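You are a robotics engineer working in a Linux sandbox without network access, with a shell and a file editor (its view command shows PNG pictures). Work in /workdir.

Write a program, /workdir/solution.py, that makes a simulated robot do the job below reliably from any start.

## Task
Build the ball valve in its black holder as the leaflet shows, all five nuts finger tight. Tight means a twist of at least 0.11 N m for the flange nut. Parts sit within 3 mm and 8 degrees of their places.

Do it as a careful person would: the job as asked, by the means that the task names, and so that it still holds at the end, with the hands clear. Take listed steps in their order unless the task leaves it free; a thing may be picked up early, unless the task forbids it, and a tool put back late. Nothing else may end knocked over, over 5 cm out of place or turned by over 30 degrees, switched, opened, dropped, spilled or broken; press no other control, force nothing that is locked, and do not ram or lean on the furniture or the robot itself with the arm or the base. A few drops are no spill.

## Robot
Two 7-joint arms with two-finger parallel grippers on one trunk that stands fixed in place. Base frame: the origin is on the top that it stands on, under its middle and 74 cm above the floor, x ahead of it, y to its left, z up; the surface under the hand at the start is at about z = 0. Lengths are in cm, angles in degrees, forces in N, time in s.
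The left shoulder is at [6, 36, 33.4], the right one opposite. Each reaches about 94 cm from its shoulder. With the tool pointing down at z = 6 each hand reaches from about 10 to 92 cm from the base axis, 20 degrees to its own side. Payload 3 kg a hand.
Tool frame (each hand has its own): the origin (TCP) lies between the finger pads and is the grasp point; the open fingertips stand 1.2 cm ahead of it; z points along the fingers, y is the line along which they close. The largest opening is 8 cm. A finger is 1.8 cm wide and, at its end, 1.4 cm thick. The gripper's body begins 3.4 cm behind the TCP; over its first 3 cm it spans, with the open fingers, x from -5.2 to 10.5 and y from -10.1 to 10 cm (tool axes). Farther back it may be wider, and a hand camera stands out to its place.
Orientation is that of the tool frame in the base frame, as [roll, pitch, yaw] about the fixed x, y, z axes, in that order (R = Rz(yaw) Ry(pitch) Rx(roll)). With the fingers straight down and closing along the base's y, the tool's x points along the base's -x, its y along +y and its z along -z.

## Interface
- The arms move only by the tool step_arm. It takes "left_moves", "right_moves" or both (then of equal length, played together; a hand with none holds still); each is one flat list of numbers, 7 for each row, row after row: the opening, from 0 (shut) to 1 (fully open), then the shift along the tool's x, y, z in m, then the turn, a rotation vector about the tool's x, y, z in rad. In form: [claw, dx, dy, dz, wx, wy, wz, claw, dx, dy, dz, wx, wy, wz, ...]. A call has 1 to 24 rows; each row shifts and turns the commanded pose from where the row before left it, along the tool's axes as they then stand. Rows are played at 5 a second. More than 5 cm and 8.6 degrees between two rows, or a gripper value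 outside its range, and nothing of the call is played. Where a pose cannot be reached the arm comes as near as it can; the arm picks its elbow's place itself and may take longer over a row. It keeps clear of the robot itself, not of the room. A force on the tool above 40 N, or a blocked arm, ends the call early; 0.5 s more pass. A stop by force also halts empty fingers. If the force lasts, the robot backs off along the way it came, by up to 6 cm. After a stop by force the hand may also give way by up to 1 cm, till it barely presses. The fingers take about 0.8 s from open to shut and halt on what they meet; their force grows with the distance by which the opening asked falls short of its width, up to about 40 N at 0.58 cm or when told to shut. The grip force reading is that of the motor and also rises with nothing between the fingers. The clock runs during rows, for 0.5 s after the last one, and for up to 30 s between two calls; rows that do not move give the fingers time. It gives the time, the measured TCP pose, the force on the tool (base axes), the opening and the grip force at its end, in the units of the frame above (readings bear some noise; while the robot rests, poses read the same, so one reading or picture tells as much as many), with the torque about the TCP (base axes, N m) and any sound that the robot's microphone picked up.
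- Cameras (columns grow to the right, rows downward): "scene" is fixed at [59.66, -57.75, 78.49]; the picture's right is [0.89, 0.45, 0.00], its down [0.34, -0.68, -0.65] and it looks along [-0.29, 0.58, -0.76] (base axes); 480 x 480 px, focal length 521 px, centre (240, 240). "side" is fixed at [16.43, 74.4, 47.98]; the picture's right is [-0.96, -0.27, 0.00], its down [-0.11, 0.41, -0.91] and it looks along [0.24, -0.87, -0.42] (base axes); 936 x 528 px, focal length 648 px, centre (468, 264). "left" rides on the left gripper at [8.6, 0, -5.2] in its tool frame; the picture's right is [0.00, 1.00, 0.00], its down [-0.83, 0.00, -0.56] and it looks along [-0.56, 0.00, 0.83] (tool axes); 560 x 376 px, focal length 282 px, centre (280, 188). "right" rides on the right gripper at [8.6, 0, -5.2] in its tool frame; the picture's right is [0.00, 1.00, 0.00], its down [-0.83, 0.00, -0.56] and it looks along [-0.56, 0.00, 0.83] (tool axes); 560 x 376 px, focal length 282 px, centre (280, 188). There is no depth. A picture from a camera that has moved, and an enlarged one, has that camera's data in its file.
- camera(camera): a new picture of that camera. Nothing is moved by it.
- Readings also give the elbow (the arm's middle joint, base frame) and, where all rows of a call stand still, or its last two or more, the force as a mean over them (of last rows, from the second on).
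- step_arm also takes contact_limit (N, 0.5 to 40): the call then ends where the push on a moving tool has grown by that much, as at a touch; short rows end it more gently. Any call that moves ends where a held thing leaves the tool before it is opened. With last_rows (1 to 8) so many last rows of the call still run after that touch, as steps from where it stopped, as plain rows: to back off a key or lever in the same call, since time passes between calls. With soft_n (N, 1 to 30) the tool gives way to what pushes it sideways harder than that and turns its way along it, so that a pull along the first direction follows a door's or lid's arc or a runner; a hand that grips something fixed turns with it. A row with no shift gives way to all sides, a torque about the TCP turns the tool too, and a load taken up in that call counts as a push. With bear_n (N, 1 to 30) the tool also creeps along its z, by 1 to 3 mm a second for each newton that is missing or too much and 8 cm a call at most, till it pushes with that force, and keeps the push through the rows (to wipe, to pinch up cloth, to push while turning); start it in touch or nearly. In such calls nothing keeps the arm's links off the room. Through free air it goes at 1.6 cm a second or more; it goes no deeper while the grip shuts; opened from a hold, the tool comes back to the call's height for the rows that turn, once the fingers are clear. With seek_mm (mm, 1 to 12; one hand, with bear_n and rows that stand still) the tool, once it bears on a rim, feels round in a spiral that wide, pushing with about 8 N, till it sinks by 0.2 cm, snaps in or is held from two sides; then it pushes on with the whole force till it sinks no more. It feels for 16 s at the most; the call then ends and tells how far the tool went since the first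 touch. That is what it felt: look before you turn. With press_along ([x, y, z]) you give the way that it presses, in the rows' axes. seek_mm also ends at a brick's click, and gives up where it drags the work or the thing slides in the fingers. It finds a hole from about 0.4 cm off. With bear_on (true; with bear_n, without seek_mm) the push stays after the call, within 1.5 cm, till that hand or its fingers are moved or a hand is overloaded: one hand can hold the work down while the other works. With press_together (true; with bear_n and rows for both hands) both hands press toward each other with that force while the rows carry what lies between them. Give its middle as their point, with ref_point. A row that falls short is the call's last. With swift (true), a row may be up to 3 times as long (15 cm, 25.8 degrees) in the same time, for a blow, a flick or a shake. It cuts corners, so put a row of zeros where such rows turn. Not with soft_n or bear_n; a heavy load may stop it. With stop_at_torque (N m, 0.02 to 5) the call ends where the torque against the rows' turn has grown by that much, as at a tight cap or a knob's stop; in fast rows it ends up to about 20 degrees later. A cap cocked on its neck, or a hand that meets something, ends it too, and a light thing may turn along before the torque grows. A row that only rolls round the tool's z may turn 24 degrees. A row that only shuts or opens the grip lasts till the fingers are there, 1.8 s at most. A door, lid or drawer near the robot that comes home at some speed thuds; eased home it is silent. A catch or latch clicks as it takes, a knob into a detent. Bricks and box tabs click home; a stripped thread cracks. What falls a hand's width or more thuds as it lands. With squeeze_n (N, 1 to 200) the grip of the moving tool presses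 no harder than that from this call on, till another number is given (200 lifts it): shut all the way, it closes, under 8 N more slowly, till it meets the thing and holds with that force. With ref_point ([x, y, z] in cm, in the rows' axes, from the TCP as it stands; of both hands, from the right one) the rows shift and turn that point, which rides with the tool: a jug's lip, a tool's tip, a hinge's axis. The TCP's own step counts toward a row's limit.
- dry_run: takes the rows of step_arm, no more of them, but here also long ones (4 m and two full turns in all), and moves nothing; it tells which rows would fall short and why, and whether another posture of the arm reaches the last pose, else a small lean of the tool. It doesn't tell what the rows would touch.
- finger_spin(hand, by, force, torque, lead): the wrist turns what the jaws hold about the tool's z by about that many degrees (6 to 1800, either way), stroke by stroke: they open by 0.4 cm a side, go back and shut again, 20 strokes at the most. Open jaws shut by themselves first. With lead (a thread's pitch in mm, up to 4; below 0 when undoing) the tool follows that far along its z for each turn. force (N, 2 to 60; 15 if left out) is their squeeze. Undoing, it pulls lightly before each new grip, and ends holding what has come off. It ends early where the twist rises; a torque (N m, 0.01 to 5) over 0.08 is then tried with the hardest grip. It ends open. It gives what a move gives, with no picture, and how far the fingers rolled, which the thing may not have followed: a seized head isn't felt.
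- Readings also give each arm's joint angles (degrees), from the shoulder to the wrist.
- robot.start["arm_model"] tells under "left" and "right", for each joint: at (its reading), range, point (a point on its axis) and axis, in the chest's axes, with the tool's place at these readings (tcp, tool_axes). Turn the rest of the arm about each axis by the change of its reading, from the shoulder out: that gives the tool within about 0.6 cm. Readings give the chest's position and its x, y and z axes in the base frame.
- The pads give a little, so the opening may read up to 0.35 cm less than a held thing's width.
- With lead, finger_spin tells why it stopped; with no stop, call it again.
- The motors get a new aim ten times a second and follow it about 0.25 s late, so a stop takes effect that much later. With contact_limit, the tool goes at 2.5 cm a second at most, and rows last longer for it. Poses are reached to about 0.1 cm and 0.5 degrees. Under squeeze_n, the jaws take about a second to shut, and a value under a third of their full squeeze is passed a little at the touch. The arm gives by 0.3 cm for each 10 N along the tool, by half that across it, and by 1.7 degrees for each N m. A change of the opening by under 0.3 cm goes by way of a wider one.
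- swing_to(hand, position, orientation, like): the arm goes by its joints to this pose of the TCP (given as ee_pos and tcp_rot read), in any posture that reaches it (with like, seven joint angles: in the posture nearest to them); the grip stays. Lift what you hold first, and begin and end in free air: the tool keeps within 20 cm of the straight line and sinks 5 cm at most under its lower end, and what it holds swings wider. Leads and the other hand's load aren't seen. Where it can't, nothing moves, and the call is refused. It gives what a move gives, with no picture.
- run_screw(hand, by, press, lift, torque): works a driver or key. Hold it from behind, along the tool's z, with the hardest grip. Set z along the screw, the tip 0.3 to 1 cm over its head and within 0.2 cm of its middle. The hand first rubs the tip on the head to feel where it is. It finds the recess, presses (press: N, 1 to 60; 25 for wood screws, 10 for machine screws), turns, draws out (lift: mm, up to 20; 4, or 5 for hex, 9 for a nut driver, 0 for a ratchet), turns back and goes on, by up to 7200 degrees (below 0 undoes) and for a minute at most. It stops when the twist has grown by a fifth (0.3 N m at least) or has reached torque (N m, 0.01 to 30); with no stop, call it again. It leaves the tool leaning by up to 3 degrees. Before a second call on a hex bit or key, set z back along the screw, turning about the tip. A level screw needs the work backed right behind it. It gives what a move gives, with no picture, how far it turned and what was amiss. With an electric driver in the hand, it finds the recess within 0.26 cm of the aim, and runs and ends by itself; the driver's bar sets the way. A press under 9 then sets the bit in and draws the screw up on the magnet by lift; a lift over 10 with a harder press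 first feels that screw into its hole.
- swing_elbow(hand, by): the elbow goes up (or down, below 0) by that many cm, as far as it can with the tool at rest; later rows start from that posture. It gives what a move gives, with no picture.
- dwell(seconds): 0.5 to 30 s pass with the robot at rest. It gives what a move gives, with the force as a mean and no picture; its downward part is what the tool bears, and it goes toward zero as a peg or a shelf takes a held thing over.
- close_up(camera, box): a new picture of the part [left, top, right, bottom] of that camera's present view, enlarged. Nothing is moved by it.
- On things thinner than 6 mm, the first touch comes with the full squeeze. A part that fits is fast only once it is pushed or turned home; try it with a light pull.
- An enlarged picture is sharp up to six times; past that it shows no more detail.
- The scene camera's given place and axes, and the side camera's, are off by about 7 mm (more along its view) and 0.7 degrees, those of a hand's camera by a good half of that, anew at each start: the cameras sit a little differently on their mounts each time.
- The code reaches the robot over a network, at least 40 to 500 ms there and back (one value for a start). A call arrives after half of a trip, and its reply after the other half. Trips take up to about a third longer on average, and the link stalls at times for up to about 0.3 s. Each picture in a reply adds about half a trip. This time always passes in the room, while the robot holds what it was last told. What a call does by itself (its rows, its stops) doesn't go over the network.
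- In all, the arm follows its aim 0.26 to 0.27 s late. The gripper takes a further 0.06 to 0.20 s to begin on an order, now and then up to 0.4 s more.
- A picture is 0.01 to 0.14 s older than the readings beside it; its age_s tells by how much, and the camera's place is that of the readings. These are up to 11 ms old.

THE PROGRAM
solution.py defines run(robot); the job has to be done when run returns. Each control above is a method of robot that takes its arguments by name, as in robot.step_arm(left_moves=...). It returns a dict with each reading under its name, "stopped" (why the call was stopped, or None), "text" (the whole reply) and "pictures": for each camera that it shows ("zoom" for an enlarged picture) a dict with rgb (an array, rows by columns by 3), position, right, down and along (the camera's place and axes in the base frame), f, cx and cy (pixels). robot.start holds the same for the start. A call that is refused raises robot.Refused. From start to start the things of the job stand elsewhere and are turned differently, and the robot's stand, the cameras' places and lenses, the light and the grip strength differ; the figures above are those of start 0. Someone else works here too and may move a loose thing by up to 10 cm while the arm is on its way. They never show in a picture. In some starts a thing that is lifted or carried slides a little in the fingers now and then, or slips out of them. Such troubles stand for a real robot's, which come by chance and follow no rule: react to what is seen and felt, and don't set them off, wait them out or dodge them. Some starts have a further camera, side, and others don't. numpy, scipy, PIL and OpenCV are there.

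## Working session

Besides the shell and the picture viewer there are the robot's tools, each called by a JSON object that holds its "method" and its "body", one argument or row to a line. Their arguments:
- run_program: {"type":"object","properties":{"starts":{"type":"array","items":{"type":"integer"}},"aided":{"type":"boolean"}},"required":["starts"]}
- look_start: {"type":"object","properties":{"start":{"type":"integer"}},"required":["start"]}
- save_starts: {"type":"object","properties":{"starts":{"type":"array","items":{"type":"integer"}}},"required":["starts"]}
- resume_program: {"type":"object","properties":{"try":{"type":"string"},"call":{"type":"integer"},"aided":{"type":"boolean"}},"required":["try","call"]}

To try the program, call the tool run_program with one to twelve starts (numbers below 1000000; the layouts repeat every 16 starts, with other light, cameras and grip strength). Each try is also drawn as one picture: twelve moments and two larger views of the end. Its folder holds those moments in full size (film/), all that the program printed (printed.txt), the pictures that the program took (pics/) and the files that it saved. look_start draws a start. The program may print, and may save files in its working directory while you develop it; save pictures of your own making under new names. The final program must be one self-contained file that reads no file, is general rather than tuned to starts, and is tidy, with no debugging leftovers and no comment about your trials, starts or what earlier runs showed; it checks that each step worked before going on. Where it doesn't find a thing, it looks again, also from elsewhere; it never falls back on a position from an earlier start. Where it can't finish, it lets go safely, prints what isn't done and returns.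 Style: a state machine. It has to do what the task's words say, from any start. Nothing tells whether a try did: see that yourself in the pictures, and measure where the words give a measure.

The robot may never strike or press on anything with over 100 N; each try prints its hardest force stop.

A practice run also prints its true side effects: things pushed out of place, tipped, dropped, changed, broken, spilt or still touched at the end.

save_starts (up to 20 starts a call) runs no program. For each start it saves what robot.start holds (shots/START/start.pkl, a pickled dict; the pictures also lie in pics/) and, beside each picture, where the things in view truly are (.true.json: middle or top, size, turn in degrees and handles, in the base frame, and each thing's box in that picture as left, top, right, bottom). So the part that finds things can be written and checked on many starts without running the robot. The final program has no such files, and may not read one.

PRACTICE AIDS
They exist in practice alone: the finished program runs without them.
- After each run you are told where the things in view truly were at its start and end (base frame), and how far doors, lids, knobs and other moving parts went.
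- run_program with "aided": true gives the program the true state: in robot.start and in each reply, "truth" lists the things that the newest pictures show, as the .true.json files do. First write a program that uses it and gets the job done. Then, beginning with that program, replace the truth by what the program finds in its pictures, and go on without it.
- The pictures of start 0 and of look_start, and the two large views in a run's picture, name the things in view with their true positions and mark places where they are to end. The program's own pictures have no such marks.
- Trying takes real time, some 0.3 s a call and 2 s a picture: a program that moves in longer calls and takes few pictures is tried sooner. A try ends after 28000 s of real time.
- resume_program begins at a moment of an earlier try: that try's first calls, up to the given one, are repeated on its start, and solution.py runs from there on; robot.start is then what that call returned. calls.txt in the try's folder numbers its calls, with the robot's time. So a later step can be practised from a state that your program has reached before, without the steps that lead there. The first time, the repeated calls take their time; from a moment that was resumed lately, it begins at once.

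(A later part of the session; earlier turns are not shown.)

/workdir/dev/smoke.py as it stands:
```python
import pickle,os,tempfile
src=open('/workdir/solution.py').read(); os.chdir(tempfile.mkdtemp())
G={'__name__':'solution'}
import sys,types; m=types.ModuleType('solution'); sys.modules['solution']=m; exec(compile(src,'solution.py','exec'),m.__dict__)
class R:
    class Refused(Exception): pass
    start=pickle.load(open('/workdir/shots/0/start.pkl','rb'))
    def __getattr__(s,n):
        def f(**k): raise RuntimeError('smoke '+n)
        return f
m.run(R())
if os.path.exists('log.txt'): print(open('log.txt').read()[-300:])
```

```bash
cd /workdir; ls; ls src dev | head -100; cat dev/mk.sh; cat dev/e4.py; cat dev/e7.py; cat dev/hooks.py
```

```text
dev
pics
runs
shots
solution.py
src
start0
v
dev:
_all.py
cal012.pkl
cal1.py
common0.py
det1.py
det2.py
det3.py
det4.py
dims.py
dry1.py
e1.py
e2.py
e3.py
e4.py
e5.py
e6.py
e7.py
exam.py
exp.py
exp2.py
exset.py
heldset.py
hooks.py
inc.sh
insp.py
kit1.py
kit2.py
kit3.py
lg.sh
lib0.py
lint.py
loc1.py
mk.sh
mont.py
mount0.pkl
mount0b.pkl
off.py
plan1.py
plan2.py
plan3.py
plan4.py
plan5.py
show.py
smoke.py
src_ctx10
src_ctx11
src_ctx12
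src_ctx13
src_ctx5
src_ctx7
sub.py
surv.py
t1.py
t2.py
t3.py
t4.py
t_ck.py
tile.py
truths.py
vis.py

src:
a_head.py
b_shapes.py
c_parts.py
d_vision.py
e_finding.py
f_kinematics.py
g_terrain.py
h_arm.py
i_bench.py
j_grips.py
k_nuts.py
l_job.py
cd /workdir; cat src/*.py dev/hooks.py $1 > solution.py
python3 dev/smoke.py | tail -${N:-4}
# ---- job hooks
import io, os
NAMES={'valve seat':'seat','valve ball':'ball','bonnet gasket':'gasket','valve bonnet':'bonnet','flange nut':'nut','valve lever':'lever'}
def idmap(robot):
    D={'robot':robot}
    for i,K in enumerate(KINDS):
        D['k%d'%i]=K; D['s%d'%i]=K.shape
    for i,S in enumerate(STEPS): D['step%d'%i]=S
    for n in 'HOLDER HOLDER_MARKS LEDGES RACKS SHOULDERS PEGS TRAYS LEAFLET_STAND'.split(): D[n]=globals()[n]
    return D
def save_ck(job,state,robot):
    R={id(v):k for k,v in idmap(robot).items()}
    class P(pickle.Pickler):
        def persistent_id(s,o):
            if id(o) in R: return R[id(o)]
            if isinstance(o,Terrain): return 'none'
            if isinstance(o,type) and o.__name__ in globals() and globals()[o.__name__] is o: return 'cls:'+o.__name__
        def reducer_override(s,o):
            if type(o).__name__ in globals() and globals()[type(o).__name__] is type(o) and hasattr(o,'__dict__'):
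                d=dict(o.__dict__)
                if isinstance(o,View): d['_gradients']={}; d['_responses']={}
                return object.__new__,(type(o),),d
            return NotImplemented
    rd=job.bench.arms[0].readings; rd.pop('pictures',None)
    with open('ck%04d_%s.pkl'%(DEV['calls'],state),'wb') as f: P(f).dump((job,state,DEV['calls'],DEV['n']))
def load_ck(path,robot):
    D=idmap(robot)
    class U(pickle.Unpickler):
        def persistent_load(s,k): return None if k=='none' else globals()[k[4:]] if k.startswith('cls:') else D[k]
    job,state,DEV['calls'],DEV['n']=U(open(path,'rb')).load()
    job.bench.chart()
    return job,state
def hf(job,T):
    L=inverse(job.bench.holder)@T; return '%s yaw %.1f tilt %.1f'%(L[:3,3].round(2),yaw_of(L),tilt_of(L))
def truths(job,names=None,near=None,r=8):
    out=[]
    for t in DEV.get('now') or []:
        n=NAMES.get(t['name'],t['name']); c=np.array(t['centre'])
        if (names is None or n in names) and np.linalg.norm((c-near)[:2])<r and 'housing' not in n and 'leaflet' not in n:
            out.append('%s %s y%d t%d'%(n[:6],apply(inverse(job.bench.holder),c).round(1),wrap(t['yaw']-yaw_of(job.bench.holder)),t['tilt']))
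    return '; '.join(out)
def wrap_method(cls,name,after):
    f=getattr(cls,name)
    def g(self,*a,**k):
        pre=dict(self.__dict__); r=f(self,*a,**k); after(self,r,pre,*a,**k); return r
    g.__name__=name; setattr(cls,name,g)
JOB=[None]
def _held(j,r,pre):
    d=inverse(pre['held'])@j.held; fo=j.kind.focus
    log('  held v%d'%DEV['n'],'same' if not r else 'MOVED %s rot %s'%((apply(j.held,fo)-apply(pre['held'],fo)).round(2),np.degrees(rotvec(j.held@inverse(pre['held']))).round(1)),apply(j.held,fo).round(2),'open %.2f |'%j.arm.opening,*[apply(inverse(j.arm.pose),t['centre']).round(1) for t in DEV.get('now') or [] if NAMES.get(t['name'],t['name'])==j.kind.name and np.linalg.norm(t['centre']-j.arm.pose[:3,3])<7])
wrap_method(Job,'measure_held',_held)
wrap_method(Job,'measure_stem',lambda j,r,pre,V: BALL.shape in j.bench.built and log('  stem',[v.id for v in V],'top',apply(inverse(j.bench.holder)@j.ball,[0,0,9.15]).round(2),'yaw %.1f'%j.stem_yaw(),'|',truths(j,['ball'],j.ball[:3,3])))
wrap_method(Job,'seek_placed',lambda j,r,pre,V: log('  placed',[v.id for v in V],hf(j,r[0]),'h %.2f merit %.2f'%(j.height(r[0]),r[1]),'|',truths(j,[j.kind.name],r[0][:3,3],5 if j.kind is LEVER else 1.8)))
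wrap_method(Spanner,'measure',lambda p,r,pre: log('  nut v%d'%DEV['n'],hf(JOB[0],p.nut),'h %.2f'%p.height,'|',truths(JOB[0],['nut'],p.nut[:3,3],1.5),truths(JOB[0],['ball','lever'],p.nut[:3,3],6) if p.nut[2,3]>11 else ''))
wrap_method(Spanner,'spin',lambda p,r,pre,*a,**k: log('  spin',a,r))
_tighten=Spanner.tighten
def tighten(p):
    DEV['tq']=[]; r=_tighten(p); log('  tighten',r,'need %.3f given %.0f'%(p.needed,p.given),*DEV.pop('tq')); return r
Spanner.tighten=tighten
_play=Arm.play
def play(a,rows,**o):
    y=yaw_of(a.pose); r=_play(a,rows,**o)
    if 'tq' in DEV and 'stop_at_torque' in o: DEV['tq'].append('rolled %.1f open %.2f G %.0f F %s'%(wrap(y-yaw_of(a.pose)),a.opening,a.readings[a.name+'_grasp_force'],a.readings[a.name+'_contact_force']))
    return r
Arm.play=play
wrap_method(Job,'measure_lever',lambda j,r,pre: log('  lever v%d yaw %.1f'%(DEV['n'],r),hf(j,j.bench.built[LEVER.shape][0]),'|',truths(j,['ball','lever'],j.ball[:3,3],6)))
wrap_method(Job,'approach',lambda j,r,pre,O,*p: log('  approach',len(O),None if r is None else '#%d %s cost %.1f lean %.0f yaw %.0f lift %.2f w %.2f'%([o is r for o in O].index(True),r.arm.name,r.cost,angle_between(r.tool[:3,2],-Z),yaw_of(r.tool@DOWN),r.lift,r.grip.width)))
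wrap_method(Job,'close_on',lambda j,r,pre,reach,part: log('  gripped %.2f'%j.arm.opening,'refit',(part[:3,3]-reach.part[:3,3]).round(2),'err',(inverse(shift(z=reach.lift)@part@inverse(reach.part)@reach.tool)@j.arm.pose)[:3,3].round(2),'F',j.arm.readings[j.arm.name+'_contact_force']))
_so=Arm.set_opening
def set_opening(a,o,**k):
    r=_so(a,o,**k)
    if o==0: log('  shut -> %.2f G %.0f'%(a.opening,a.readings[a.name+'_grasp_force']),a.readings[a.name+'_contact_force'])
    return r
Arm.set_opening=set_opening
def _isin(j,r,pre):
    P=j.arm.pose@j.held; h=j.height(P)
    log('  in' if r else '  NOT IN','h %.2f'%h,'off',(apply(P,j.kind.focus)-apply(j.goal(h),j.kind.focus))[:2].round(2),'F',j.arm.readings[j.arm.name+'_contact_force'],'T',j.arm.readings[j.arm.name+'_wrist_torque'])
wrap_method(Job,'is_in',_isin)
wrap_method(Bench,'examine',lambda b,r,pre,spot,kind: log('  examine',kind.name,r,[v.id for v in spot.views],hf(JOB[0],spot.pose),{k.name[:6]:round(g[1],2) for k,g in spot.guesses.items()},'|',truths(JOB[0],None,spot.pose[:3,3],2.6 if kind is LEVER else 1.5)))
wrap_method(Bench,'survey',lambda b,r,pre,*a: log('  survey',len(a[0]),' '.join('%s%.2f(%.0f,%.0f)'%(s.kind.name[:4],s.merit(s.kind),*apply(inverse(b.holder),s.point)[:2]) for s in b.spots if s.kind)))
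import builtins,sys,resource
def print(*a,**k):
    e=sys.exc_info()[1]
    log('  PRINT',*a)
    if e is not None and not isinstance(e,Trouble): log(traceback.format_exc())
    builtins.print(*a,**k)
cv2.setNumThreads(1)
MAXSET=7; MAXREAL=6000
def STOP(job,state): return job.setbacks>=MAXSET or time.time()-DEV['t0']>MAXREAL
def run(robot):
    spy=Spy(robot); state='orient'
    try:
        until=-1
        if robot.start.get('time',0)<1: job=Job(spy)
        else:
            rows=[l.split() for l in open('/workdir/dev/resume.txt') if l.strip()]
            path,steps=min(rows,key=lambda r: abs(load_ck(r[0],spy)[0].bench.arms[0].readings['time']-robot.start['time']))
            job,state=load_ck(path,spy); until=len(job.todo)-int(steps)
            job.bench.arms[0].readings.update({k:v for k,v in robot.start.items() if k!='pictures'})
        JOB[0]=job; state=getattr(job,state)
        while state:
            log(state.__name__.upper(),job.kind.name if job.todo else '','cpu %.0f real %.0f rss %d'%(time.process_time(),time.time()-DEV['t0'],resource.getrusage(0).ru_maxrss/1024))
            if state.__name__ not in ('tick_off','recover'): save_ck(job,state.__name__,spy)
            if STOP and STOP(job,state) or len(job.todo)<=until: break
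            state=job.advance(state)
        print('left:',len(job.todo),'sim %.0f cpu %.0f'%(DEV['time'],time.process_time()))
    except Exception: log(traceback.format_exc()); builtins.print('CRASH see log')
# ---- job hooks
import io, os
NAMES={'valve seat':'seat','valve ball':'ball','bonnet gasket':'gasket','valve bonnet':'bonnet','flange nut':'nut','valve lever':'lever'}
def idmap(robot):
    D={'robot':robot}
    for i,K in enumerate(KINDS):
        D['k%d'%i]=K; D['s%d'%i]=K.shape
    for i,S in enumerate(STEPS): D['step%d'%i]=S
    for n in 'HOLDER HOLDER_MARKS LEDGES RACKS SHOULDERS PEGS TRAYS LEAFLET_STAND'.split(): D[n]=globals()[n]
    return D
def save_ck(job,state,robot):
    R={id(v):k for k,v in idmap(robot).items()}
    class P(pickle.Pickler):
        def persistent_id(s,o):
            if id(o) in R: return R[id(o)]
            if isinstance(o,Terrain): return 'none'
            if isinstance(o,type) and o.__name__ in globals() and globals()[o.__name__] is o: return 'cls:'+o.__name__
        def reducer_override(s,o):
            if type(o).__name__ in globals() and globals()[type(o).__name__] is type(o) and hasattr(o,'__dict__'):
                d=dict(o.__dict__)
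                if isinstance(o,View): d['_gradients']={}; d['_responses']={}
                return object.__new__,(type(o),),d
            return NotImplemented
    rd=job.bench.arms[0].readings; rd.pop('pictures',None)
    with open('ck%04d_%s.pkl'%(DEV['calls'],state),'wb') as f: P(f).dump((job,state,DEV['calls'],DEV['n']))
def load_ck(path,robot):
    D=idmap(robot)
    class U(pickle.Unpickler):
        def persistent_load(s,k): return None if k=='none' else globals()[k[4:]] if k.startswith('cls:') else D[k]
    job,state,DEV['calls'],DEV['n']=U(open(path,'rb')).load()
    job.bench.chart()
    return job,state
def hf(job,T):
    L=inverse(job.bench.holder)@T; return '%s yaw %.1f tilt %.1f'%(L[:3,3].round(2),yaw_of(L),tilt_of(L))
def truths(job,names=None,near=None,r=8):
    out=[]
    for t in DEV.get('now') or []:
        n=NAMES.get(t['name'],t['name']); c=np.array(t['centre'])
        if (names is None or n in names) and np.linalg.norm((c-near)[:2])<r and 'housing' not in n and 'leaflet' not in n:
            out.append('%s %s y%d t%d'%(n[:6],apply(inverse(job.bench.holder),c).round(1),wrap(t['yaw']-yaw_of(job.bench.holder)),t['tilt']))
    return '; '.join(out)
def wrap_method(cls,name,after):
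    f=getattr(cls,name)
    def g(self,*a,**k):
        pre=dict(self.__dict__); r=f(self,*a,**k); after(self,r,pre,*a,**k); return r
    g.__name__=name; setattr(cls,name,g)
JOB=[None]
def _held(j,r,pre):
    d=inverse(pre['held'])@j.held; fo=j.kind.focus
    log('  held v%d'%DEV['n'],'same' if not r else 'MOVED %s rot %s'%((apply(j.held,fo)-apply(pre['held'],fo)).round(2),np.degrees(rotvec(j.held@inverse(pre['held']))).round(1)),apply(j.held,fo).round(2),'open %.2f |'%j.arm.opening,*[apply(inverse(j.arm.pose),t['centre']).round(1) for t in DEV.get('now') or [] if NAMES.get(t['name'],t['name'])==j.kind.name and np.linalg.norm(t['centre']-j.arm.pose[:3,3])<7])
wrap_method(Job,'measure_held',_held)
wrap_method(Job,'measure_stem',lambda j,r,pre,V: BALL.shape in j.bench.built and log('  stem',[v.id for v in V],'top',apply(inverse(j.bench.holder)@j.ball,[0,0,9.15]).round(2),'yaw %.1f'%j.stem_yaw(),'|',truths(j,['ball'],j.ball[:3,3])))
wrap_method(Job,'seek_placed',lambda j,r,pre,V: log('  placed',[v.id for v in V],hf(j,r[0]),'h %.2f merit %.2f'%(j.height(r[0]),r[1]),'|',truths(j,[j.kind.name],r[0][:3,3],5 if j.kind is LEVER else 1.8)))
wrap_method(Spanner,'measure',lambda p,r,pre: log('  nut v%d'%DEV['n'],hf(JOB[0],p.nut),'h %.2f'%p.height,'|',truths(JOB[0],['nut'],p.nut[:3,3],1.5),truths(JOB[0],['ball','lever'],p.nut[:3,3],6) if p.nut[2,3]>11 else ''))
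wrap_method(Spanner,'spin',lambda p,r,pre,*a,**k: log('  spin',a,r))
_tighten=Spanner.tighten
def tighten(p):
    DEV['tq']=[]; r=_tighten(p); log('  tighten',r,'need %.3f given %.0f'%(p.needed,p.given),*DEV.pop('tq')); return r
Spanner.tighten=tighten
_play=Arm.play
def play(a,rows,**o):
    y=yaw_of(a.pose); r=_play(a,rows,**o)
    if 'tq' in DEV and 'stop_at_torque' in o: DEV['tq'].append('rolled %.1f open %.2f G %.0f F %s'%(wrap(y-yaw_of(a.pose)),a.opening,a.readings[a.name+'_grasp_force'],a.readings[a.name+'_contact_force']))
    return r
Arm.play=play
wrap_method(Job,'measure_lever',lambda j,r,pre: log('  lever v%d yaw %.1f'%(DEV['n'],r),hf(j,j.bench.built[LEVER.shape][0]),'|',truths(j,['ball','lever'],j.ball[:3,3],6)))
wrap_method(Job,'approach',lambda j,r,pre,O,*p: log('  approach',len(O),None if r is None else '#%d %s cost %.1f lean %.0f yaw %.0f lift %.2f w %.2f'%([o is r for o in O].index(True),r.arm.name,r.cost,angle_between(r.tool[:3,2],-Z),yaw_of(r.tool@DOWN),r.lift,r.grip.width)))
wrap_method(Job,'close_on',lambda j,r,pre,reach,part: log('  gripped %.2f'%j.arm.opening,'refit',(part[:3,3]-reach.part[:3,3]).round(2),'err',(inverse(shift(z=reach.lift)@part@inverse(reach.part)@reach.tool)@j.arm.pose)[:3,3].round(2),'F',j.arm.readings[j.arm.name+'_contact_force']))
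_so=Arm.set_opening
def set_opening(a,o,**k):
    r=_so(a,o,**k)
    if o==0: log('  shut -> %.2f G %.0f'%(a.opening,a.readings[a.name+'_grasp_force']),a.readings[a.name+'_contact_force'])
    return r
Arm.set_opening=set_opening
def _isin(j,r,pre):
    P=j.arm.pose@j.held; h=j.height(P)
    log('  in' if r else '  NOT IN','h %.2f'%h,'off',(apply(P,j.kind.focus)-apply(j.goal(h),j.kind.focus))[:2].round(2),'F',j.arm.readings[j.arm.name+'_contact_force'],'T',j.arm.readings[j.arm.name+'_wrist_torque'])
wrap_method(Job,'is_in',_isin)
wrap_method(Bench,'examine',lambda b,r,pre,spot,kind: log('  examine',kind.name,r,[v.id for v in spot.views],hf(JOB[0],spot.pose),{k.name[:6]:round(g[1],2) for k,g in spot.guesses.items()},'|',truths(JOB[0],None,spot.pose[:3,3],2.6 if kind is LEVER else 1.5)))
wrap_method(Bench,'survey',lambda b,r,pre,*a: log('  survey',len(a[0]),' '.join('%s%.2f(%.0f,%.0f)'%(s.kind.name[:4],s.merit(s.kind),*apply(inverse(b.holder),s.point)[:2]) for s in b.spots if s.kind)))
import builtins,sys,resource
def print(*a,**k):
    e=sys.exc_info()[1]
    log('  PRINT',*a)
    if e is not None and not isinstance(e,Trouble): log(traceback.format_exc())
    builtins.print(*a,**k)
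cv2.setNumThreads(1)
MAXSET=7; MAXREAL=6000
def STOP(job,state): return job.setbacks>=MAXSET or time.time()-DEV['t0']>MAXREAL
def run(robot):
    spy=Spy(robot); state='orient'
    try:
        until=-1
        if robot.start.get('time',0)<1: job=Job(spy)
        else:
            rows=[l.split() for l in open('/workdir/dev/resume.txt') if l.strip()]
            path,steps=min(rows,key=lambda r: abs(load_ck(r[0],spy)[0].bench.arms[0].readings['time']-robot.start['time']))
            job,state=load_ck(path,spy); until=len(job.todo)-int(steps)
            job.bench.arms[0].readings.update({k:v for k,v in robot.start.items() if k!='pictures'})
        JOB[0]=job; state=getattr(job,state)
        while state:
            log(state.__name__.upper(),job.kind.name if job.todo else '','cpu %.0f real %.0f rss %d'%(time.process_time(),time.time()-DEV['t0'],resource.getrusage(0).ru_maxrss/1024))
            if state.__name__ not in ('tick_off','recover'): save_ck(job,state.__name__,spy)
            if STOP and STOP(job,state) or len(job.todo)<=until: break
            state=job.advance(state)
        print('left:',len(job.todo),'sim %.0f cpu %.0f'%(DEV['time'],time.process_time()))
    except Exception: log(traceback.format_exc()); builtins.print('CRASH see log')
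STEPS[:]=STEPS[:3]+[STEPS[4],Step(STEEL_WASHER, shift(z=11.6), 1.7, 1.2, True)]
TR=[0]; OFF=[0.14,-0.14,0.17,-0.12,0.15]
_ins=Job.insert
def insert(j):
    if j.kind is STEEL_WASHER:
        j.held=shift(x=OFF[TR[0]])@j.held; log('  OFFSET',OFF[TR[0]]); OFF[TR[0]]=0
    return _ins(j)
Job.insert=insert
_tk=Job.tick_off
def tick_off(j):
    if j.kind is STEEL_WASHER:
        TR[0]+=1; j.setbacks=0
        if TR[0]<4:
            j.spot=Spot(j.placed[:3,3],{j.kind:(j.placed,1.0)},[]); return j.pick
        j.todo.clear(); return None
    return _tk(j)
Job.tick_off=tick_off
# ---- development hooks
import pickle, time, traceback
np.set_printoptions(precision=2,suppress=True,linewidth=200)
LOG=open('log.txt','w')
DEV=dict(calls=0,time=0.,truth={},n=0,t0=time.time())
import builtins
def log(*a): builtins.print('[%d %.0fs]'%(DEV['calls'],DEV['time']),*a,file=LOG,flush=True)
class Spy:
    def __init__(s,robot): s._r=robot; s.start=robot.start; s.Refused=robot.Refused
    def __getattr__(s,name):
        f=getattr(s._r,name)
        def call(**kw):
            DEV['calls']+=1
            try: r=f(**kw)
            except s.Refused as e:
                DEV['calls']-=1; log('REFUSED',name,kw.get('hand'),np.round(kw.get('position',0),1),str(e)[:200]); raise
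            DEV['time']=r.get('time',DEV['time']); DEV['last']=r
            for t in r.get('truth') or []: DEV['truth'][(t['name'],tuple(t['centre']))]=t
            if r.get('truth'): DEV['now']=r['truth']
            if name not in('camera','close_up'):
                ex=[l for l in r['text'].split('\n') if l and not l.startswith(('time','left_','right_','chest','stops so')) and 'allow a turn' not in l and 'every row is in reach' not in l]
                if ex: log('   !',name,['touch' if 'changed by as much' in e or 'torque grew' in e else e[:260] for e in ex])
            return r
        return call
_picture=Arm.picture
def picture(self,point=None,size=None):
    v=_picture(self,point,size); DEV['n']+=1; v.id=DEV['n']; v.hand=self.name
    pickle.dump(dict(rgb=v.rgb,f=v.f,centre=v.centre,reported=v.reported,pose=v.pose,tool=self.pose,opening=self.opening,hand=self.name,truth=DEV['last'].get('truth'),point=point,size=size,call=DEV['calls'],tag=DEV.get('tag')),open('v%03d.pkl'%v.id,'wb'))
    return v
Arm.picture=picture
```

```bash
cd /workdir; cat src/l_job.py
```

```text
# ---------------------------------------------------------------- the job


@dataclass(eq=False)
class Step:
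    """One part of the leaflet.  The heights are counted from its place, which is in the holder's frame."""
    kind: Kind
    place: np.ndarray
    entry: float  # where it first meets what guides it
    release: float  # from where it finds home by itself
    on_stem: bool = False


def lever_place(yaw=0.0, sag=0.0):
    """The lever on the stem.  Till its nut is tight, its end hangs down by some degrees."""
    return turn(Z, yaw) @ shift(z=11.05 + 0.02 * sag) @ turn(Y, sag) @ shift(x=-HUB)


STUD_NUTS = [Step(NUT, shift(*stud, 7.98), 1.35, 0.95) for stud in STUDS]
STEPS = [
    Step(SEAT, shift(-1.9, 0, 4), 4.15, 1.9),
    Step(SEAT, shift(1.9, 0, 4), 4.15, 1.9),
    Step(BALL, shift(z=4), 5.0, 0.3),
    Step(THRUST_WASHER, shift(z=6.0), 7.35, 4.3, True),
    Step(GASKET, shift(z=6.4), 2.45, 1.5),
    Step(BONNET, shift(z=7.3), 6.65, 1.5, True),
    *STUD_NUTS,
    Step(PACKING_RING, shift(z=8.87), 4.7, 1.5, True),
    Step(BUSH, shift(z=9.9), 3.95, 0.6, True),
    Step(LEVER, lever_place(), 2.65, 0.35, True),
    Step(STEEL_WASHER, shift(z=11.7), 1.6, 1.1, True),
    Step(NUT, shift(z=12.4), 1.4, 1.0, True),
]
STEM_TOP = 13.15
SAGS = (0, 3.5, 7)
LEVER_YAW = 2.5  # the last nut drags the stem clockwise through the play in the lever's hole; this evens that out
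SETBACKS = 12  # how often one step may go wrong


class Job:
    """The state machine.  Each state does one thing, checks it and returns the next state."""

    def __init__(self, robot):
        self.todo = list(STEPS)
        self.bench = Bench(robot, [step.kind for step in STEPS])
        self.setbacks = 0
        self.spot = None  # where the present part lies
        self.passed = []  # spots whose parts could not be taken
        self.tried = []  # ways of taking it that failed
        self.arm = self.grip = None
        self.held = None  # the part's pose in the tool's frame
        self.placing = self.twin = None  # how the hand will put it in
        self.placed = None  # where it was seen after that
        self.wiped = False  # whether it has been wiped down the stem since
        self.doubtful = []  # the stud nuts that may have eased since they were tightened
        self.rounds = 0  # how many of them have been tried again
        self.squared = False  # whether the stem is known to stand along the pipe

    @property
    def step(self):
        return self.todo[0]

    @property
    def kind(self):
        return self.step.kind

    def run(self):
        state = self.orient
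        while state:
            state = self.advance(state)

    def advance(self, state):
        try:
            state = state()
        except Exception as trouble:
            print(f"{self.kind.name if self.todo else 'at the end'}: {trouble!s:.200}")
            self.setbacks += getattr(trouble, "weight", 1)
            state = self.recover
        return self.give_up if state and self.setbacks > SETBACKS else state

    def next_state(self):
        if not self.bench.calibrated:
            return self.orient
        if self.held is not None:
            return self.put_down
        if self.placed is not None:
            return self.inspect
        if self.doubtful:
            return self.go_round
        if not self.todo:
            return self.finish
        return self.square_up if self.kind is LEVER and not self.squared else self.find

    # ------------------------------------------------------------ states

    def orient(self):
        self.bench.find_fixtures()
        return self.survey

    def survey(self):
        """Note where the parts lie.  The ball is tall, so its place has to be known exactly from the start."""
        self.bench.survey(self.bench.table(), [kind for kind in KINDS if kind is not SEAT])
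        self.bench.find(BALL)
        return self.find

    def find(self):
        others = [spot for spot in self.bench.spots if spot.kind is self.kind and spot not in self.passed]
        self.spot = self.bench.find(self.kind, self.passed if others else [])
        return self.pick

    def pick(self):
        """Take the part in a grip that lets it be put in or, failing that, be laid somewhere better."""
        bench, kind, refused = self.bench, self.kind, []
        for options, onward in self.ways_to_pick(self.spot.pose, bench.terrain(self.spot)):
            options = [option for option in options if not any(map(option.like, refused))]
            options.sort(key=lambda option: sum(map(option.like, self.tried)))
            if reach := self.approach(options, self.goal(0)[:3, 3]):
                break
            refused += options
        else:
            if self.spot in self.passed and self.placed is None:
                return self.push
            self.passed.append(self.spot)
            raise Trouble("it cannot be reached")
        view = bench.close_view(self.arm, apply(reach.part, reach.grip.centre), min(2 * kind.reach + 2, 10))
        part = fit(kind.shape, reach.part, self.spot.views + [view], (0.1, 0.1, 0.05, 2, 2, 3), (0.2, 0.12, 0.07, 0.05))
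        if support(kind.shape, part, [view], 0.1) < 0.6 * kind.clarity:
            raise Trouble("it has moved")
        self.tried.append(reach)
        self.close_on(reach, part)
        if self.placed is None:
            bench.spots.remove(self.spot)
            self.haul(shift(z=2) @ self.arm.aim, step=0.5)
        else:
            self.straighten()
        self.haul(shift(z=HOVER - 2) @ self.arm.aim)
        self.measure_held()
        self.tried = []
        return onward

    def push(self):
        """Push a part that no grip gets at out into the open."""
        spot, terrain = self.spot, self.bench.terrain(self.spot)
        options = push_options(self.bench, spot, terrain)
        reach = self.approach(sorted(options, key=lambda option: option.cost + self.prospect(option.part, terrain)))
        if reach is None:
            raise Trouble("it cannot be reached")
        if not self.arm.sink_to(reach.tool):
            self.arm.move(reach.part @ inverse(spot.pose) @ reach.tool, step=0.4, contact_limit=8)
            spot.point, spot.guesses, spot.views = reach.part[:3, 3], {self.kind: (reach.part, 0.9)}, []
        self.arm.move(shift(z=HOVER) @ self.arm.aim)
        self.passed.remove(spot)
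        raise Trouble("it had to be pushed clear")

    def carry(self):
        """Bring the part to just above its place."""
        terrain = self.bench.terrain()
        options = reachable(self.arm, place_options(self.grip, self.held, self.goals(), terrain), self.step.entry + 3)
        self.placing = self.bring(diverse(options, 4), self.goal(self.step.entry + 1.3) @ inverse(self.goal(0)), terrain)
        if self.placing is None:
            raise Trouble("its place cannot be reached")
        self.twin = inverse(self.goal(0)) @ self.placing.part
        if self.measure_held():
            self.setbacks += 1
            return self.carry
        return self.insert

    def insert(self):
        """Lower the part onto or into its place, and let go."""
        arm, step = self.arm, self.step
        nudges = [(0, 0), (0, 0)] + [radius * n for radius in (0.08, 0.16) for n in hexagon(1).normals]
        for attempt, nudge in enumerate(nudges):
            if step.on_stem:
                self.measure_stem([self.bench.close_view(arm, apply(self.bench.holder, [0, 0, 11.5]), 5)])
            heights = [step.entry + 0.65, step.entry + 0.35, *np.linspace(step.entry + 0.1, self.placing.lift + 0.03, 5)]
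            way = [shift(*nudge) @ self.tool(height) for height in heights]
            if not arm.move(way[0], step=0.25, contact_limit=4) and not arm.home_in(way[1], step=0.15, contact_limit=4):
                arm.home_in(*way[2:], step=0.15, contact_limit=4)
            self.check_grip()
            if attempt in ((0, 1, 2) if step.kind is NUT else (1,)) and not self.grip.thin and not self.is_in():
                arm.feel_in()
                self.check_grip()
            if self.is_in():
                self.placed, self.wiped = arm.pose @ self.held, False
                self.let_go(self.placing.opening)
                return self.check
            self.draw_off(at_height(arm.aim, self.tool(step.entry + 1.3)[2, 3]))
            if self.measure_held():
                self.setbacks += 1
                return self.carry
        self.squared = False
        raise Trouble("it does not go in")

    def check(self):
        """Draw back and see where the part has come to rest."""
        point, views = apply(self.goal(0), self.kind.focus), []
        for rise in (6, 10):
            self.arm.move(shift(z=rise) @ self.arm.aim)
            views.append(self.bench.close_view(self.arm, point + 2.5 * Z * (point[2] < 10), 10))
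        return self.inspect(views)

    def inspect(self, views=()):
        """Look at the part's place, from further sides while there is doubt."""
        bench, kind, views = self.bench, self.kind, list(views)
        point, worth, home = apply(self.goal(0), kind.focus), 0.0, False
        for arm in [self.arm] * 5 + [bench.other(self.arm)] * 2:
            if len(views) > 1:
                self.measure_stem(views)
                self.placed, worth = self.seek_placed(views)
                home = self.height(self.placed) < (self.step.release + 0.15 if kind is NUT else 0.22) \
                    and tilt_of(self.placed) < 11
            if len(views) > 4 or len(views) > 2 and home and worth > 0.7 or home and worth > 0.8:
                break
            if view := bench.look(arm, point + 2.5 * Z * (point[2] < 10), 12, views):
                views.append(bench.blocked(view))
        if worth > 0.6 and home:
            return self.tick_off if kind is not NUT else self.steady if self.step.on_stem else self.screw
        if kind is STEEL_WASHER and not self.wiped:
            return self.wipe
        self.squared = False
        if worth <= 0.6:
            self.placed = None
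            bench.survey_round(point, kind)
            raise Trouble("it is not in its place")
        self.spot = Spot(self.placed[:3, 3], {kind: (self.placed, worth)}, views)
        self.setbacks += 1
        return self.pick

    def wipe(self):
        """Wipe down the stem with the fingers, which levels a washer that has caught aslant on its tip."""
        self.wiped = True
        reach = self.approach(wiping_options(self.bench, self.goal(0)))
        if reach is None:
            raise Trouble("the stem cannot be reached")
        self.arm.move(reach.raised, step=0.2, contact_limit=5)
        return self.check

    def square_up(self):
        """Turn the ball along the pipe by the square of its stem, so that the lever will fit."""
        bench, yaw = self.bench, self.stem_yaw()
        if reach := self.approach(squaring_options(bench, self.ball)):
            self.arm.sink_to(reach.raised)
            self.arm.set_opening(0)
            gripped = abs(self.arm.opening - reach.grip.width) < 0.12
            if gripped:
                self.swivel(-yaw)
                bench.built[BALL.shape] = [bench.holder @ turn(Z, -yaw) @ inverse(bench.holder) @ self.ball]
            self.arm.set_opening(reach.opening)
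            self.arm.move(shift(z=HOVER) @ self.arm.aim)
            if not gripped:
                raise Trouble("the square of the stem was missed")
        self.squared = True
        return self.find

    def steady(self):
        """Keep the lever along the pipe with one hand, so that the stem cannot turn with its nut."""
        self.fork_lever(self.measure_lever())
        return self.screw

    def screw(self):
        home = self.goal(0)
        if self.step.on_stem:
            home[:2, 3] = (home + self.placed)[:2, 3] / 2
        self.placed = self.fasten(self.placed, home).nut
        if self.step is STUD_NUTS[-1]:
            self.doubtful = [0, 1, 2]
        return self.tick_off

    def go_round(self):
        """Tightening one stud nut eases the others, so go round till each bears its twist without giving."""
        nuts, index = self.bench.built[NUT.shape], self.doubtful[0]
        spanner = self.fasten(nuts[index], self.bench.holder @ STUD_NUTS[index].place)
        nuts[index] = spanner.nut
        self.rounds += 1
        self.doubtful.pop(0)
        if spanner.given > 7 and self.rounds < 8:
            self.doubtful = [(index + k) % 4 for k in (1, 2, 3)]
        return self.next_state()

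    def put_down(self):
        """Lay the part on an open stretch of the table, upright if the grip allows."""
        terrain = self.bench.terrain()
        for options in self.ways_to_lay(terrain):
            if option := self.bring(options, shift(z=2), terrain):
                break
        else:
            raise Trouble("there is no place to lay it")
        self.haul(shift(z=0.03) @ option.raised, step=0.2, contact_limit=4)
        self.let_go(option.opening)
        self.bench.spots.append(Spot(option.part[:3, 3], {self.kind: (option.part, 1.5)}))
        self.setbacks += 1
        return self.next_state()

    def tick_off(self):
        self.bench.built.setdefault(self.kind.shape, []).append(self.placed)
        self.bench.wanted.remove(self.kind)
        self.bench.chart()
        self.todo.pop(0)
        self.setbacks, self.passed, self.placed = 0, [], None
        return self.next_state()

    def recover(self):
        self.free_lever()
        return self.next_state()

    def finish(self):
        """Let go of the lever, see that it lies along the pipe and take the hands away."""
        self.free_lever()
        yaw = self.measure_lever()
        if abs(yaw - LEVER_YAW) > 3:
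            self.fork_lever(yaw)
            raise Trouble("the lever had to be set straight")
        self.withdraw()
        print("The valve is built.")

    def give_up(self):
        """Lay down what is held, take the hands away and say what is left."""
        for action in (self.free_lever, self.put_down, self.lower_and_release, self.withdraw):
            if self.held is not None or action in (self.free_lever, self.withdraw):
                    action()
        left = ["the stud nuts' last tightening"] * bool(self.doubtful) + [step.kind.name for step in self.todo]
        print("Not done:", ", ".join(left or ["setting the lever along the pipe"]))

    # ------------------------------------------------------------ places

    @property
    def ball(self):
        return self.bench.built[BALL.shape][0]

    def stem_yaw(self):
        return wrap(yaw_of(self.ball) - yaw_of(self.bench.holder), 180)

    def goal(self, height):
        """The pose that the part should have at this height above its place."""
        holder, step = self.bench.holder, self.step
        pose = shift(z=height) @ holder @ step.place
        if not step.on_stem:
            return pose
        along = min(step.kind.lowest(pose), STEM_TOP) - self.ball[2, 3]
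        lean = (apply(self.ball, along * Z) - holder[:3, 3]) * [1, 1, 0]
        return frame(lean * (np.clip((height - 2.5) / 2, 0, 1) if step.kind is BONNET else 1)) @ pose

    def goals(self):
        return Goals(self.goal(0) @ np.array(self.kind.twins), np.zeros(len(self.kind.twins)), self.step.release)

    def tool(self, height):
        return self.goal(height) @ self.twin @ inverse(self.held)

    def height(self, part):
        return (apply(part, self.kind.focus) - apply(self.goal(0), self.kind.focus))[2]

    def is_in(self):
        return self.height(self.arm.pose @ self.held) < self.step.release + 0.15

    def ways_to_pick(self, part, terrain):
        """Lists of ways to pick the part, each with the state that follows; firm grips come first."""
        bench, kind = self.bench, self.kind
        poses = part @ np.array(kind.twins)
        rests = functools.cache(lambda: bench.resting_places(kind, part, bench.arms_for(part[:3, 3])[0], terrain))
        for fine, least_bite in ((False, 0.6), (True, 0.6), (False, 0.35)):
            grips = grips_of(kind, fine)
            yield plan(bench, [grip for grip in grips if grip.exact], poses, least_bite, self.goals(), terrain), self.carry
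            yield plan(bench, grips, poses, least_bite, rests(), terrain), self.put_down

    def prospect(self, part, terrain):
        """How hard it would be to take the part from this pose."""
        return next((k + options[0].cost for k, (options, _) in enumerate(self.ways_to_pick(part, terrain)) if options), 20)

    def ways_to_lay(self, terrain):
        """Lists of ways to lay the held part down.  On its side, it matters how it can be taken from there."""
        def cost(option):
            return option.cost + (self.prospect(option.part, terrain) if tilt_of(option.part) > 60 else 0)

        for anyhow in (False, True):
            rests = self.bench.resting_places(self.kind, self.arm.pose @ self.held, self.arm, terrain, anyhow)
            options = place_options(self.grip, self.held, rests, terrain)
            options = diverse(reachable(self.arm, cheapest(options, 150), 6), 6)
            yield sorted(options, key=cost) if options and tilt_of(options[0].part) > 60 else options

    # ------------------------------------------------------------ moves

    def approach(self, options, *points):
        """Go to hover over the first of the options that an arm really reaches."""
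        for option in options:
            self.bench.use(option.arm, option.tool[:3, 3], *points)
            self.arm, self.grip = option.arm, option.grip
            if self.arm.get_above(option.raised, option.joints):
                self.arm.claw = min(option.opening, WIDE_OPEN)
                if not self.arm.move(shift(z=HOVER) @ option.raised):
                    return option
        return None

    def close_on(self, reach, part):
        arm = self.arm
        tool = shift(z=reach.lift) @ part @ inverse(reach.part) @ reach.tool
        arm.sink_to(tool)
        if arm.pose[2, 3] > tool[2, 3] + 0.3:
            raise Trouble("the fingers met something")
        if reach.grip.thin and reach.lift:  # the tips have to brush what the part lies on, so they close slowly
            arm.move(shift(z=-0.15) @ arm.aim)
            arm.set_opening(0, squeeze=6)
        arm.set_opening(0)
        if abs(arm.opening - reach.grip.width + 0.1) > 0.3:
            arm.set_opening(reach.opening)
            raise Trouble("the grip missed")
        self.held = reach.grip.centred(inverse(arm.pose) @ part)

    def haul(self, *poses, **options):
        """Move with the part in hand."""
        stopped = self.arm.move(*poses, **options)
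        self.check_grip()
        return stopped

    def straighten(self):
        """Set a part that sits askew on the valve square to its place, and take it off."""
        part, self.placed = self.arm.pose @ self.held, None
        self.twin = min(self.kind.twins, key=lambda twin: angle_of(inverse(self.goal(0) @ twin) @ part))
        height = self.height(part) + self.kind.reach * np.sin(np.radians(tilt_of(part)))
        if tilt_of(part) > 30:  # it merely hangs on the top of a stud or of the stem
            self.draw_off(frame(unit(part[:3, 2] + Z) * 2) @ self.arm.aim)
        else:
            self.draw_off(self.tool(height + 0.1), self.tool(height + 2))

    def draw_off(self, *poses):
        """Lift the part from the valve.  The housing lies loose in its holder, so a part that jams is let go."""
        if self.haul(*poses, step=0.3, turn_step=2, contact_limit=7):
            self.arm.move(shift(z=-0.4) @ self.arm.aim, step=0.15, contact_limit=10)
            self.placed = self.arm.pose @ self.held
            self.let_go(self.grip.width + 0.8)
            raise Trouble("it jams")

    def check_grip(self):
        if self.arm.opening < 0.3:
            point = self.arm.pose[:3, 3]
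            self.let_go(self.grip.width + 0.8)
            self.bench.survey_round(point, self.kind)
            raise Trouble("it slipped out")

    def bring(self, options, rise, terrain):
        """Carry the part to hover over the first of the options in reach, by a low way if any of them has one."""
        for low, option in itertools.product((True, False), options):
            hover = rise @ option.tool
            self.bench.use(self.arm, hover[:3, 3])
            if low:
                ways = self.low_ways(hover, option.joints, terrain)
                way = next((way for way in ways[:3] if self.arm.can_move(*way, option.raised)), None)
                arrived = way and not self.haul(*way)
            else:
                arrived = self.arm.get_above(option.raised, option.joints)
                self.check_grip()
            if arrived and not self.haul(hover):
                return option
        return None

    def low_ways(self, goal, joints, terrain):
        """Ways to above the goal that are no higher than they have to be, the lowest first.  Some first step aside."""
        arm, chain, ways = self.arm, self.arm.chain, []
        load = apply(self.held, np.vstack([self.kind.shape.hull, self.kind.shape.rims[0]]))
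        asides = np.array([frame(12 * heading) @ arm.aim for heading in headings(8)])
        postures, reached = chain.solve(asides, np.tile(arm.joints, (len(asides), 1)))
        end = chain.solve(goal[None], joints[None])[0][0]
        for via, count in [(arm.joints, 0)] + [(posture, 16) for posture in postures[reached]]:
            way = chain.forward(np.vstack([np.linspace(arm.joints, via, count, False), np.linspace(via, end, 61)]))[0]
            way[0], way[-1] = arm.aim, goal
            floors = way[:, 2, 3, None] - np.minimum(terrain.hand_gaps(way, self.grip.width), terrain.gaps(way, load))
            tight = (floors[:, 2] > CRUISE) | (np.arange(len(way)) < min(count, 3))
            leeway = max(2, 0.4 * self.kind.reach)  # long parts may swing
            needed = ndimage.maximum_filter1d(np.where(tight, floors[:, 0], floors[:, 2]) + leeway, 9)
            needed[0], needed[-1] = max(needed[0], way[0, 2, 3]), max(needed[-1], goal[2, 3])
            heights = np.maximum.accumulate(needed)
            if heights[-1] < CRUISE + 5:
                ways.append((heights[-1] + heights.mean() + count / 4, list(map(at_height, way[::4], heights[::4]))))
        return [way for _, way in sorted(ways, key=lambda entry: entry[0])]

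    def let_go(self, opening):
        self.arm.set_opening(opening)
        self.held = None

    def lower_and_release(self):
        gap = self.bench.terrain().gaps(self.arm.aim[None], apply(self.held, self.kind.shape.hull))[0, 0]
        self.arm.move(shift(z=0.2 - gap) @ self.arm.aim, step=0.25, contact_limit=4)
        self.let_go(self.grip.width + 1)

    def withdraw(self):
        for arm in sorted(self.bench.arms, key=lambda arm: arm is not self.bench.active):
            if arm.parked is None:
                arm.park(arm.base + 50 * X)

    def swivel(self, degrees):
        """Turn the hand about the stem."""
        holder = self.bench.holder
        turns = [holder @ turn(Z, part) @ inverse(holder) for part in np.linspace(0, degrees, 2 + int(abs(degrees) / 4))]
        if self.arm.move(*[change @ self.arm.aim for change in turns[1:]], step=0.7, turn_step=4):
            raise Trouble("the stem does not turn")

    def fork_lever(self, yaw):
        """Set the fingers loosely round the lever's end, which must stay free to rise, and turn it along the pipe."""
        bench = self.bench
        reach = self.approach(steadying_options(bench, bench.holder @ lever_place(yaw, SAGS[1])))
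        if reach is None:
            raise Trouble("the lever cannot be held")
        self.arm.steadying = True
        if self.arm.sink_to(reach.tool):
            raise Trouble("the fingers met the lever")
        self.arm.set_opening(reach.grip.width + 0.25)
        self.swivel(LEVER_YAW - yaw)
        bench.built[LEVER.shape] = [bench.holder @ lever_place(LEVER_YAW, SAGS[1])]
        bench.chart()

    def free_lever(self):
        for arm in self.bench.arms:
            if arm.steadying:
                self.bench.use(arm, arm.pose[:3, 3])
                arm.set_opening(arm.claw + 2)
                arm.steadying = False
                self.bench.chart()
                arm.move(shift(z=HOVER) @ arm.aim, step=1.5)

    def fasten(self, nut, home):
        reach = self.approach(spin_options(self.bench, nut, home))
        if reach is None:
            raise Trouble("the fingers cannot get at the nut")
        spanner = Spanner(self.bench, reach, nut)
        spanner.fasten()
        return spanner

    # ------------------------------------------------------------ measuring

    def measure_held(self):
        """See whether the part has slid or tipped between the fingers; follow it and say so if it has."""
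        kind, tool = self.kind, self.arm.pose
        before = tool @ self.held
        view = self.bench.close_view(self.arm, apply(before, kind.focus) - 0.4 * Z, min(2 * kind.reach + 3, 12))
        after = slid(kind, before, apply(before, self.grip.centre), tool[:3, 1], view)
        if kind is BALL:  # its cup hides which way its bore runs
            worths = [best_fit(kind, [after @ turn(Z, yaw)], [view], (0.05, 0.05, 0.05, 1, 1, 3))[1] for yaw in (0, 90)]
            after = after @ turn(Z, 90) if worths[1] > max(worths[0] + 0.04, 0.7) else after
        if after is before or apply(inverse(tool) @ after, kind.shape.hull)[:, 2].min() > FINGERTIP:
            return False
        self.held = inverse(tool) @ after
        if support(kind.shape, after, [view], 0.06) < 0.7 * kind.clarity:
            raise Trouble("it has shifted in the fingers")
        return True

    def measure_stem(self, views):
        """Follow the ball, which is free to turn and to lean a little."""
        bench = self.bench
        if BALL.shape in bench.built:
            load = [] if self.held is None else [(self.kind.shape, self.arm.pose @ self.held)]
            upright = bench.holder @ shift(z=4) @ turn(Z, self.stem_yaw())
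            spread = (0.03, 0.03, 0.02, 1.5, 1.5, 0 if self.squared else 3 if BONNET.shape in bench.built else 15)
            clear = [view.without(BALL.shape, load) for view in views]
            bench.built[BALL.shape] = [fit(BALL.shape, self.ball, clear, spread, (0.2, 0.12, 0.07, 0.05, 0.04), upright)]

    def measure_lever(self):
        """Look at the lever on the stem and return its turn from the pipe."""
        bench, views = self.bench, []
        middle = apply(bench.holder @ lever_place(), -2 * X)
        for arm in [bench.active] * 2 + [bench.other(bench.active)] * 2:
            if view := bench.look(arm, middle, 17, views):
                views.append(bench.blocked(view).without(LEVER.shape))
            if len(views) > 1:
                poses = [bench.holder @ lever_place(yaw, sag) for yaw in np.arange(-45, 46, 1.5) for sag in SAGS]
                found = [pose for _, pose in search(LEVER.shape, poses, views, grid(0, 1), LEVER.grain)[:3]]
                lever, worth = best_fit(LEVER, found, views, (0.1, 0.15, 0.15, 1, 2, 1))
                if worth > 0.7:
                    bench.built[LEVER.shape] = [lever]
                    return yaw_of(inverse(bench.holder) @ lever)
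        raise Trouble("the lever is not to be seen")

    def seek_placed(self, views):
        """The pose of the part that has been let go, at home unless it is plainly higher, and its merit."""
        kind, goal = self.kind, self.goal(0)
        poses = [goal @ turn(Z, yaw) for yaw in (range(0, 60, 10) if kind is NUT else [0])]
        if kind is LEVER:
            poses = [goal @ inverse(lever_place()) @ lever_place(yaw, sag) for yaw in range(-9, 10, 3) for sag in SAGS]
        offsets = grid(0.1, 0.1, np.arange(0, self.step.entry + 0.5, 0.1))
        low, high = ([pose for _, pose in search(kind.shape, poses, views, each, kind.grain)[:2]]
                     for each in (grid(0, 1), offsets))
        home = best_fit(kind, low, views, (0.05, 0.05, 0.04, 1, 1, 3))
        elsewhere = best_fit(kind, high, views, (0.05, 0.05, 0.15, 3, 3, 6))
        best = elsewhere if elsewhere[1] > home[1] + 0.08 else home
        if best[1] < 0.75 and len(views) > 2:
            yaws = (0, 20, 40) if kind is NUT else (0,)
            askew = [goal @ frame(kind.focus) @ turn(axis, tilt) @ turn(Z, yaw) @ shift(*-np.array(kind.focus))
                     for tilt in (7, 14, 21, 28, 38, 50) for axis in headings(12) for yaw in yaws]
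            found = [pose for band in np.array_split(np.arange(0.2, self.step.entry + 1, 0.2), 4)
                     for _, pose in search(kind.shape, askew, views, grid(0.4, 0.2, band), 1.5 * kind.grain)[:3]]
            tipped = best_fit(kind, found, views, (0.2, 0.2, 0.2, 5, 5, 6))
            best = tipped if tipped[1] > max(best[1] + 0.15, 0.75) else best
        return best


def run(robot):
    Job(robot).run()
```

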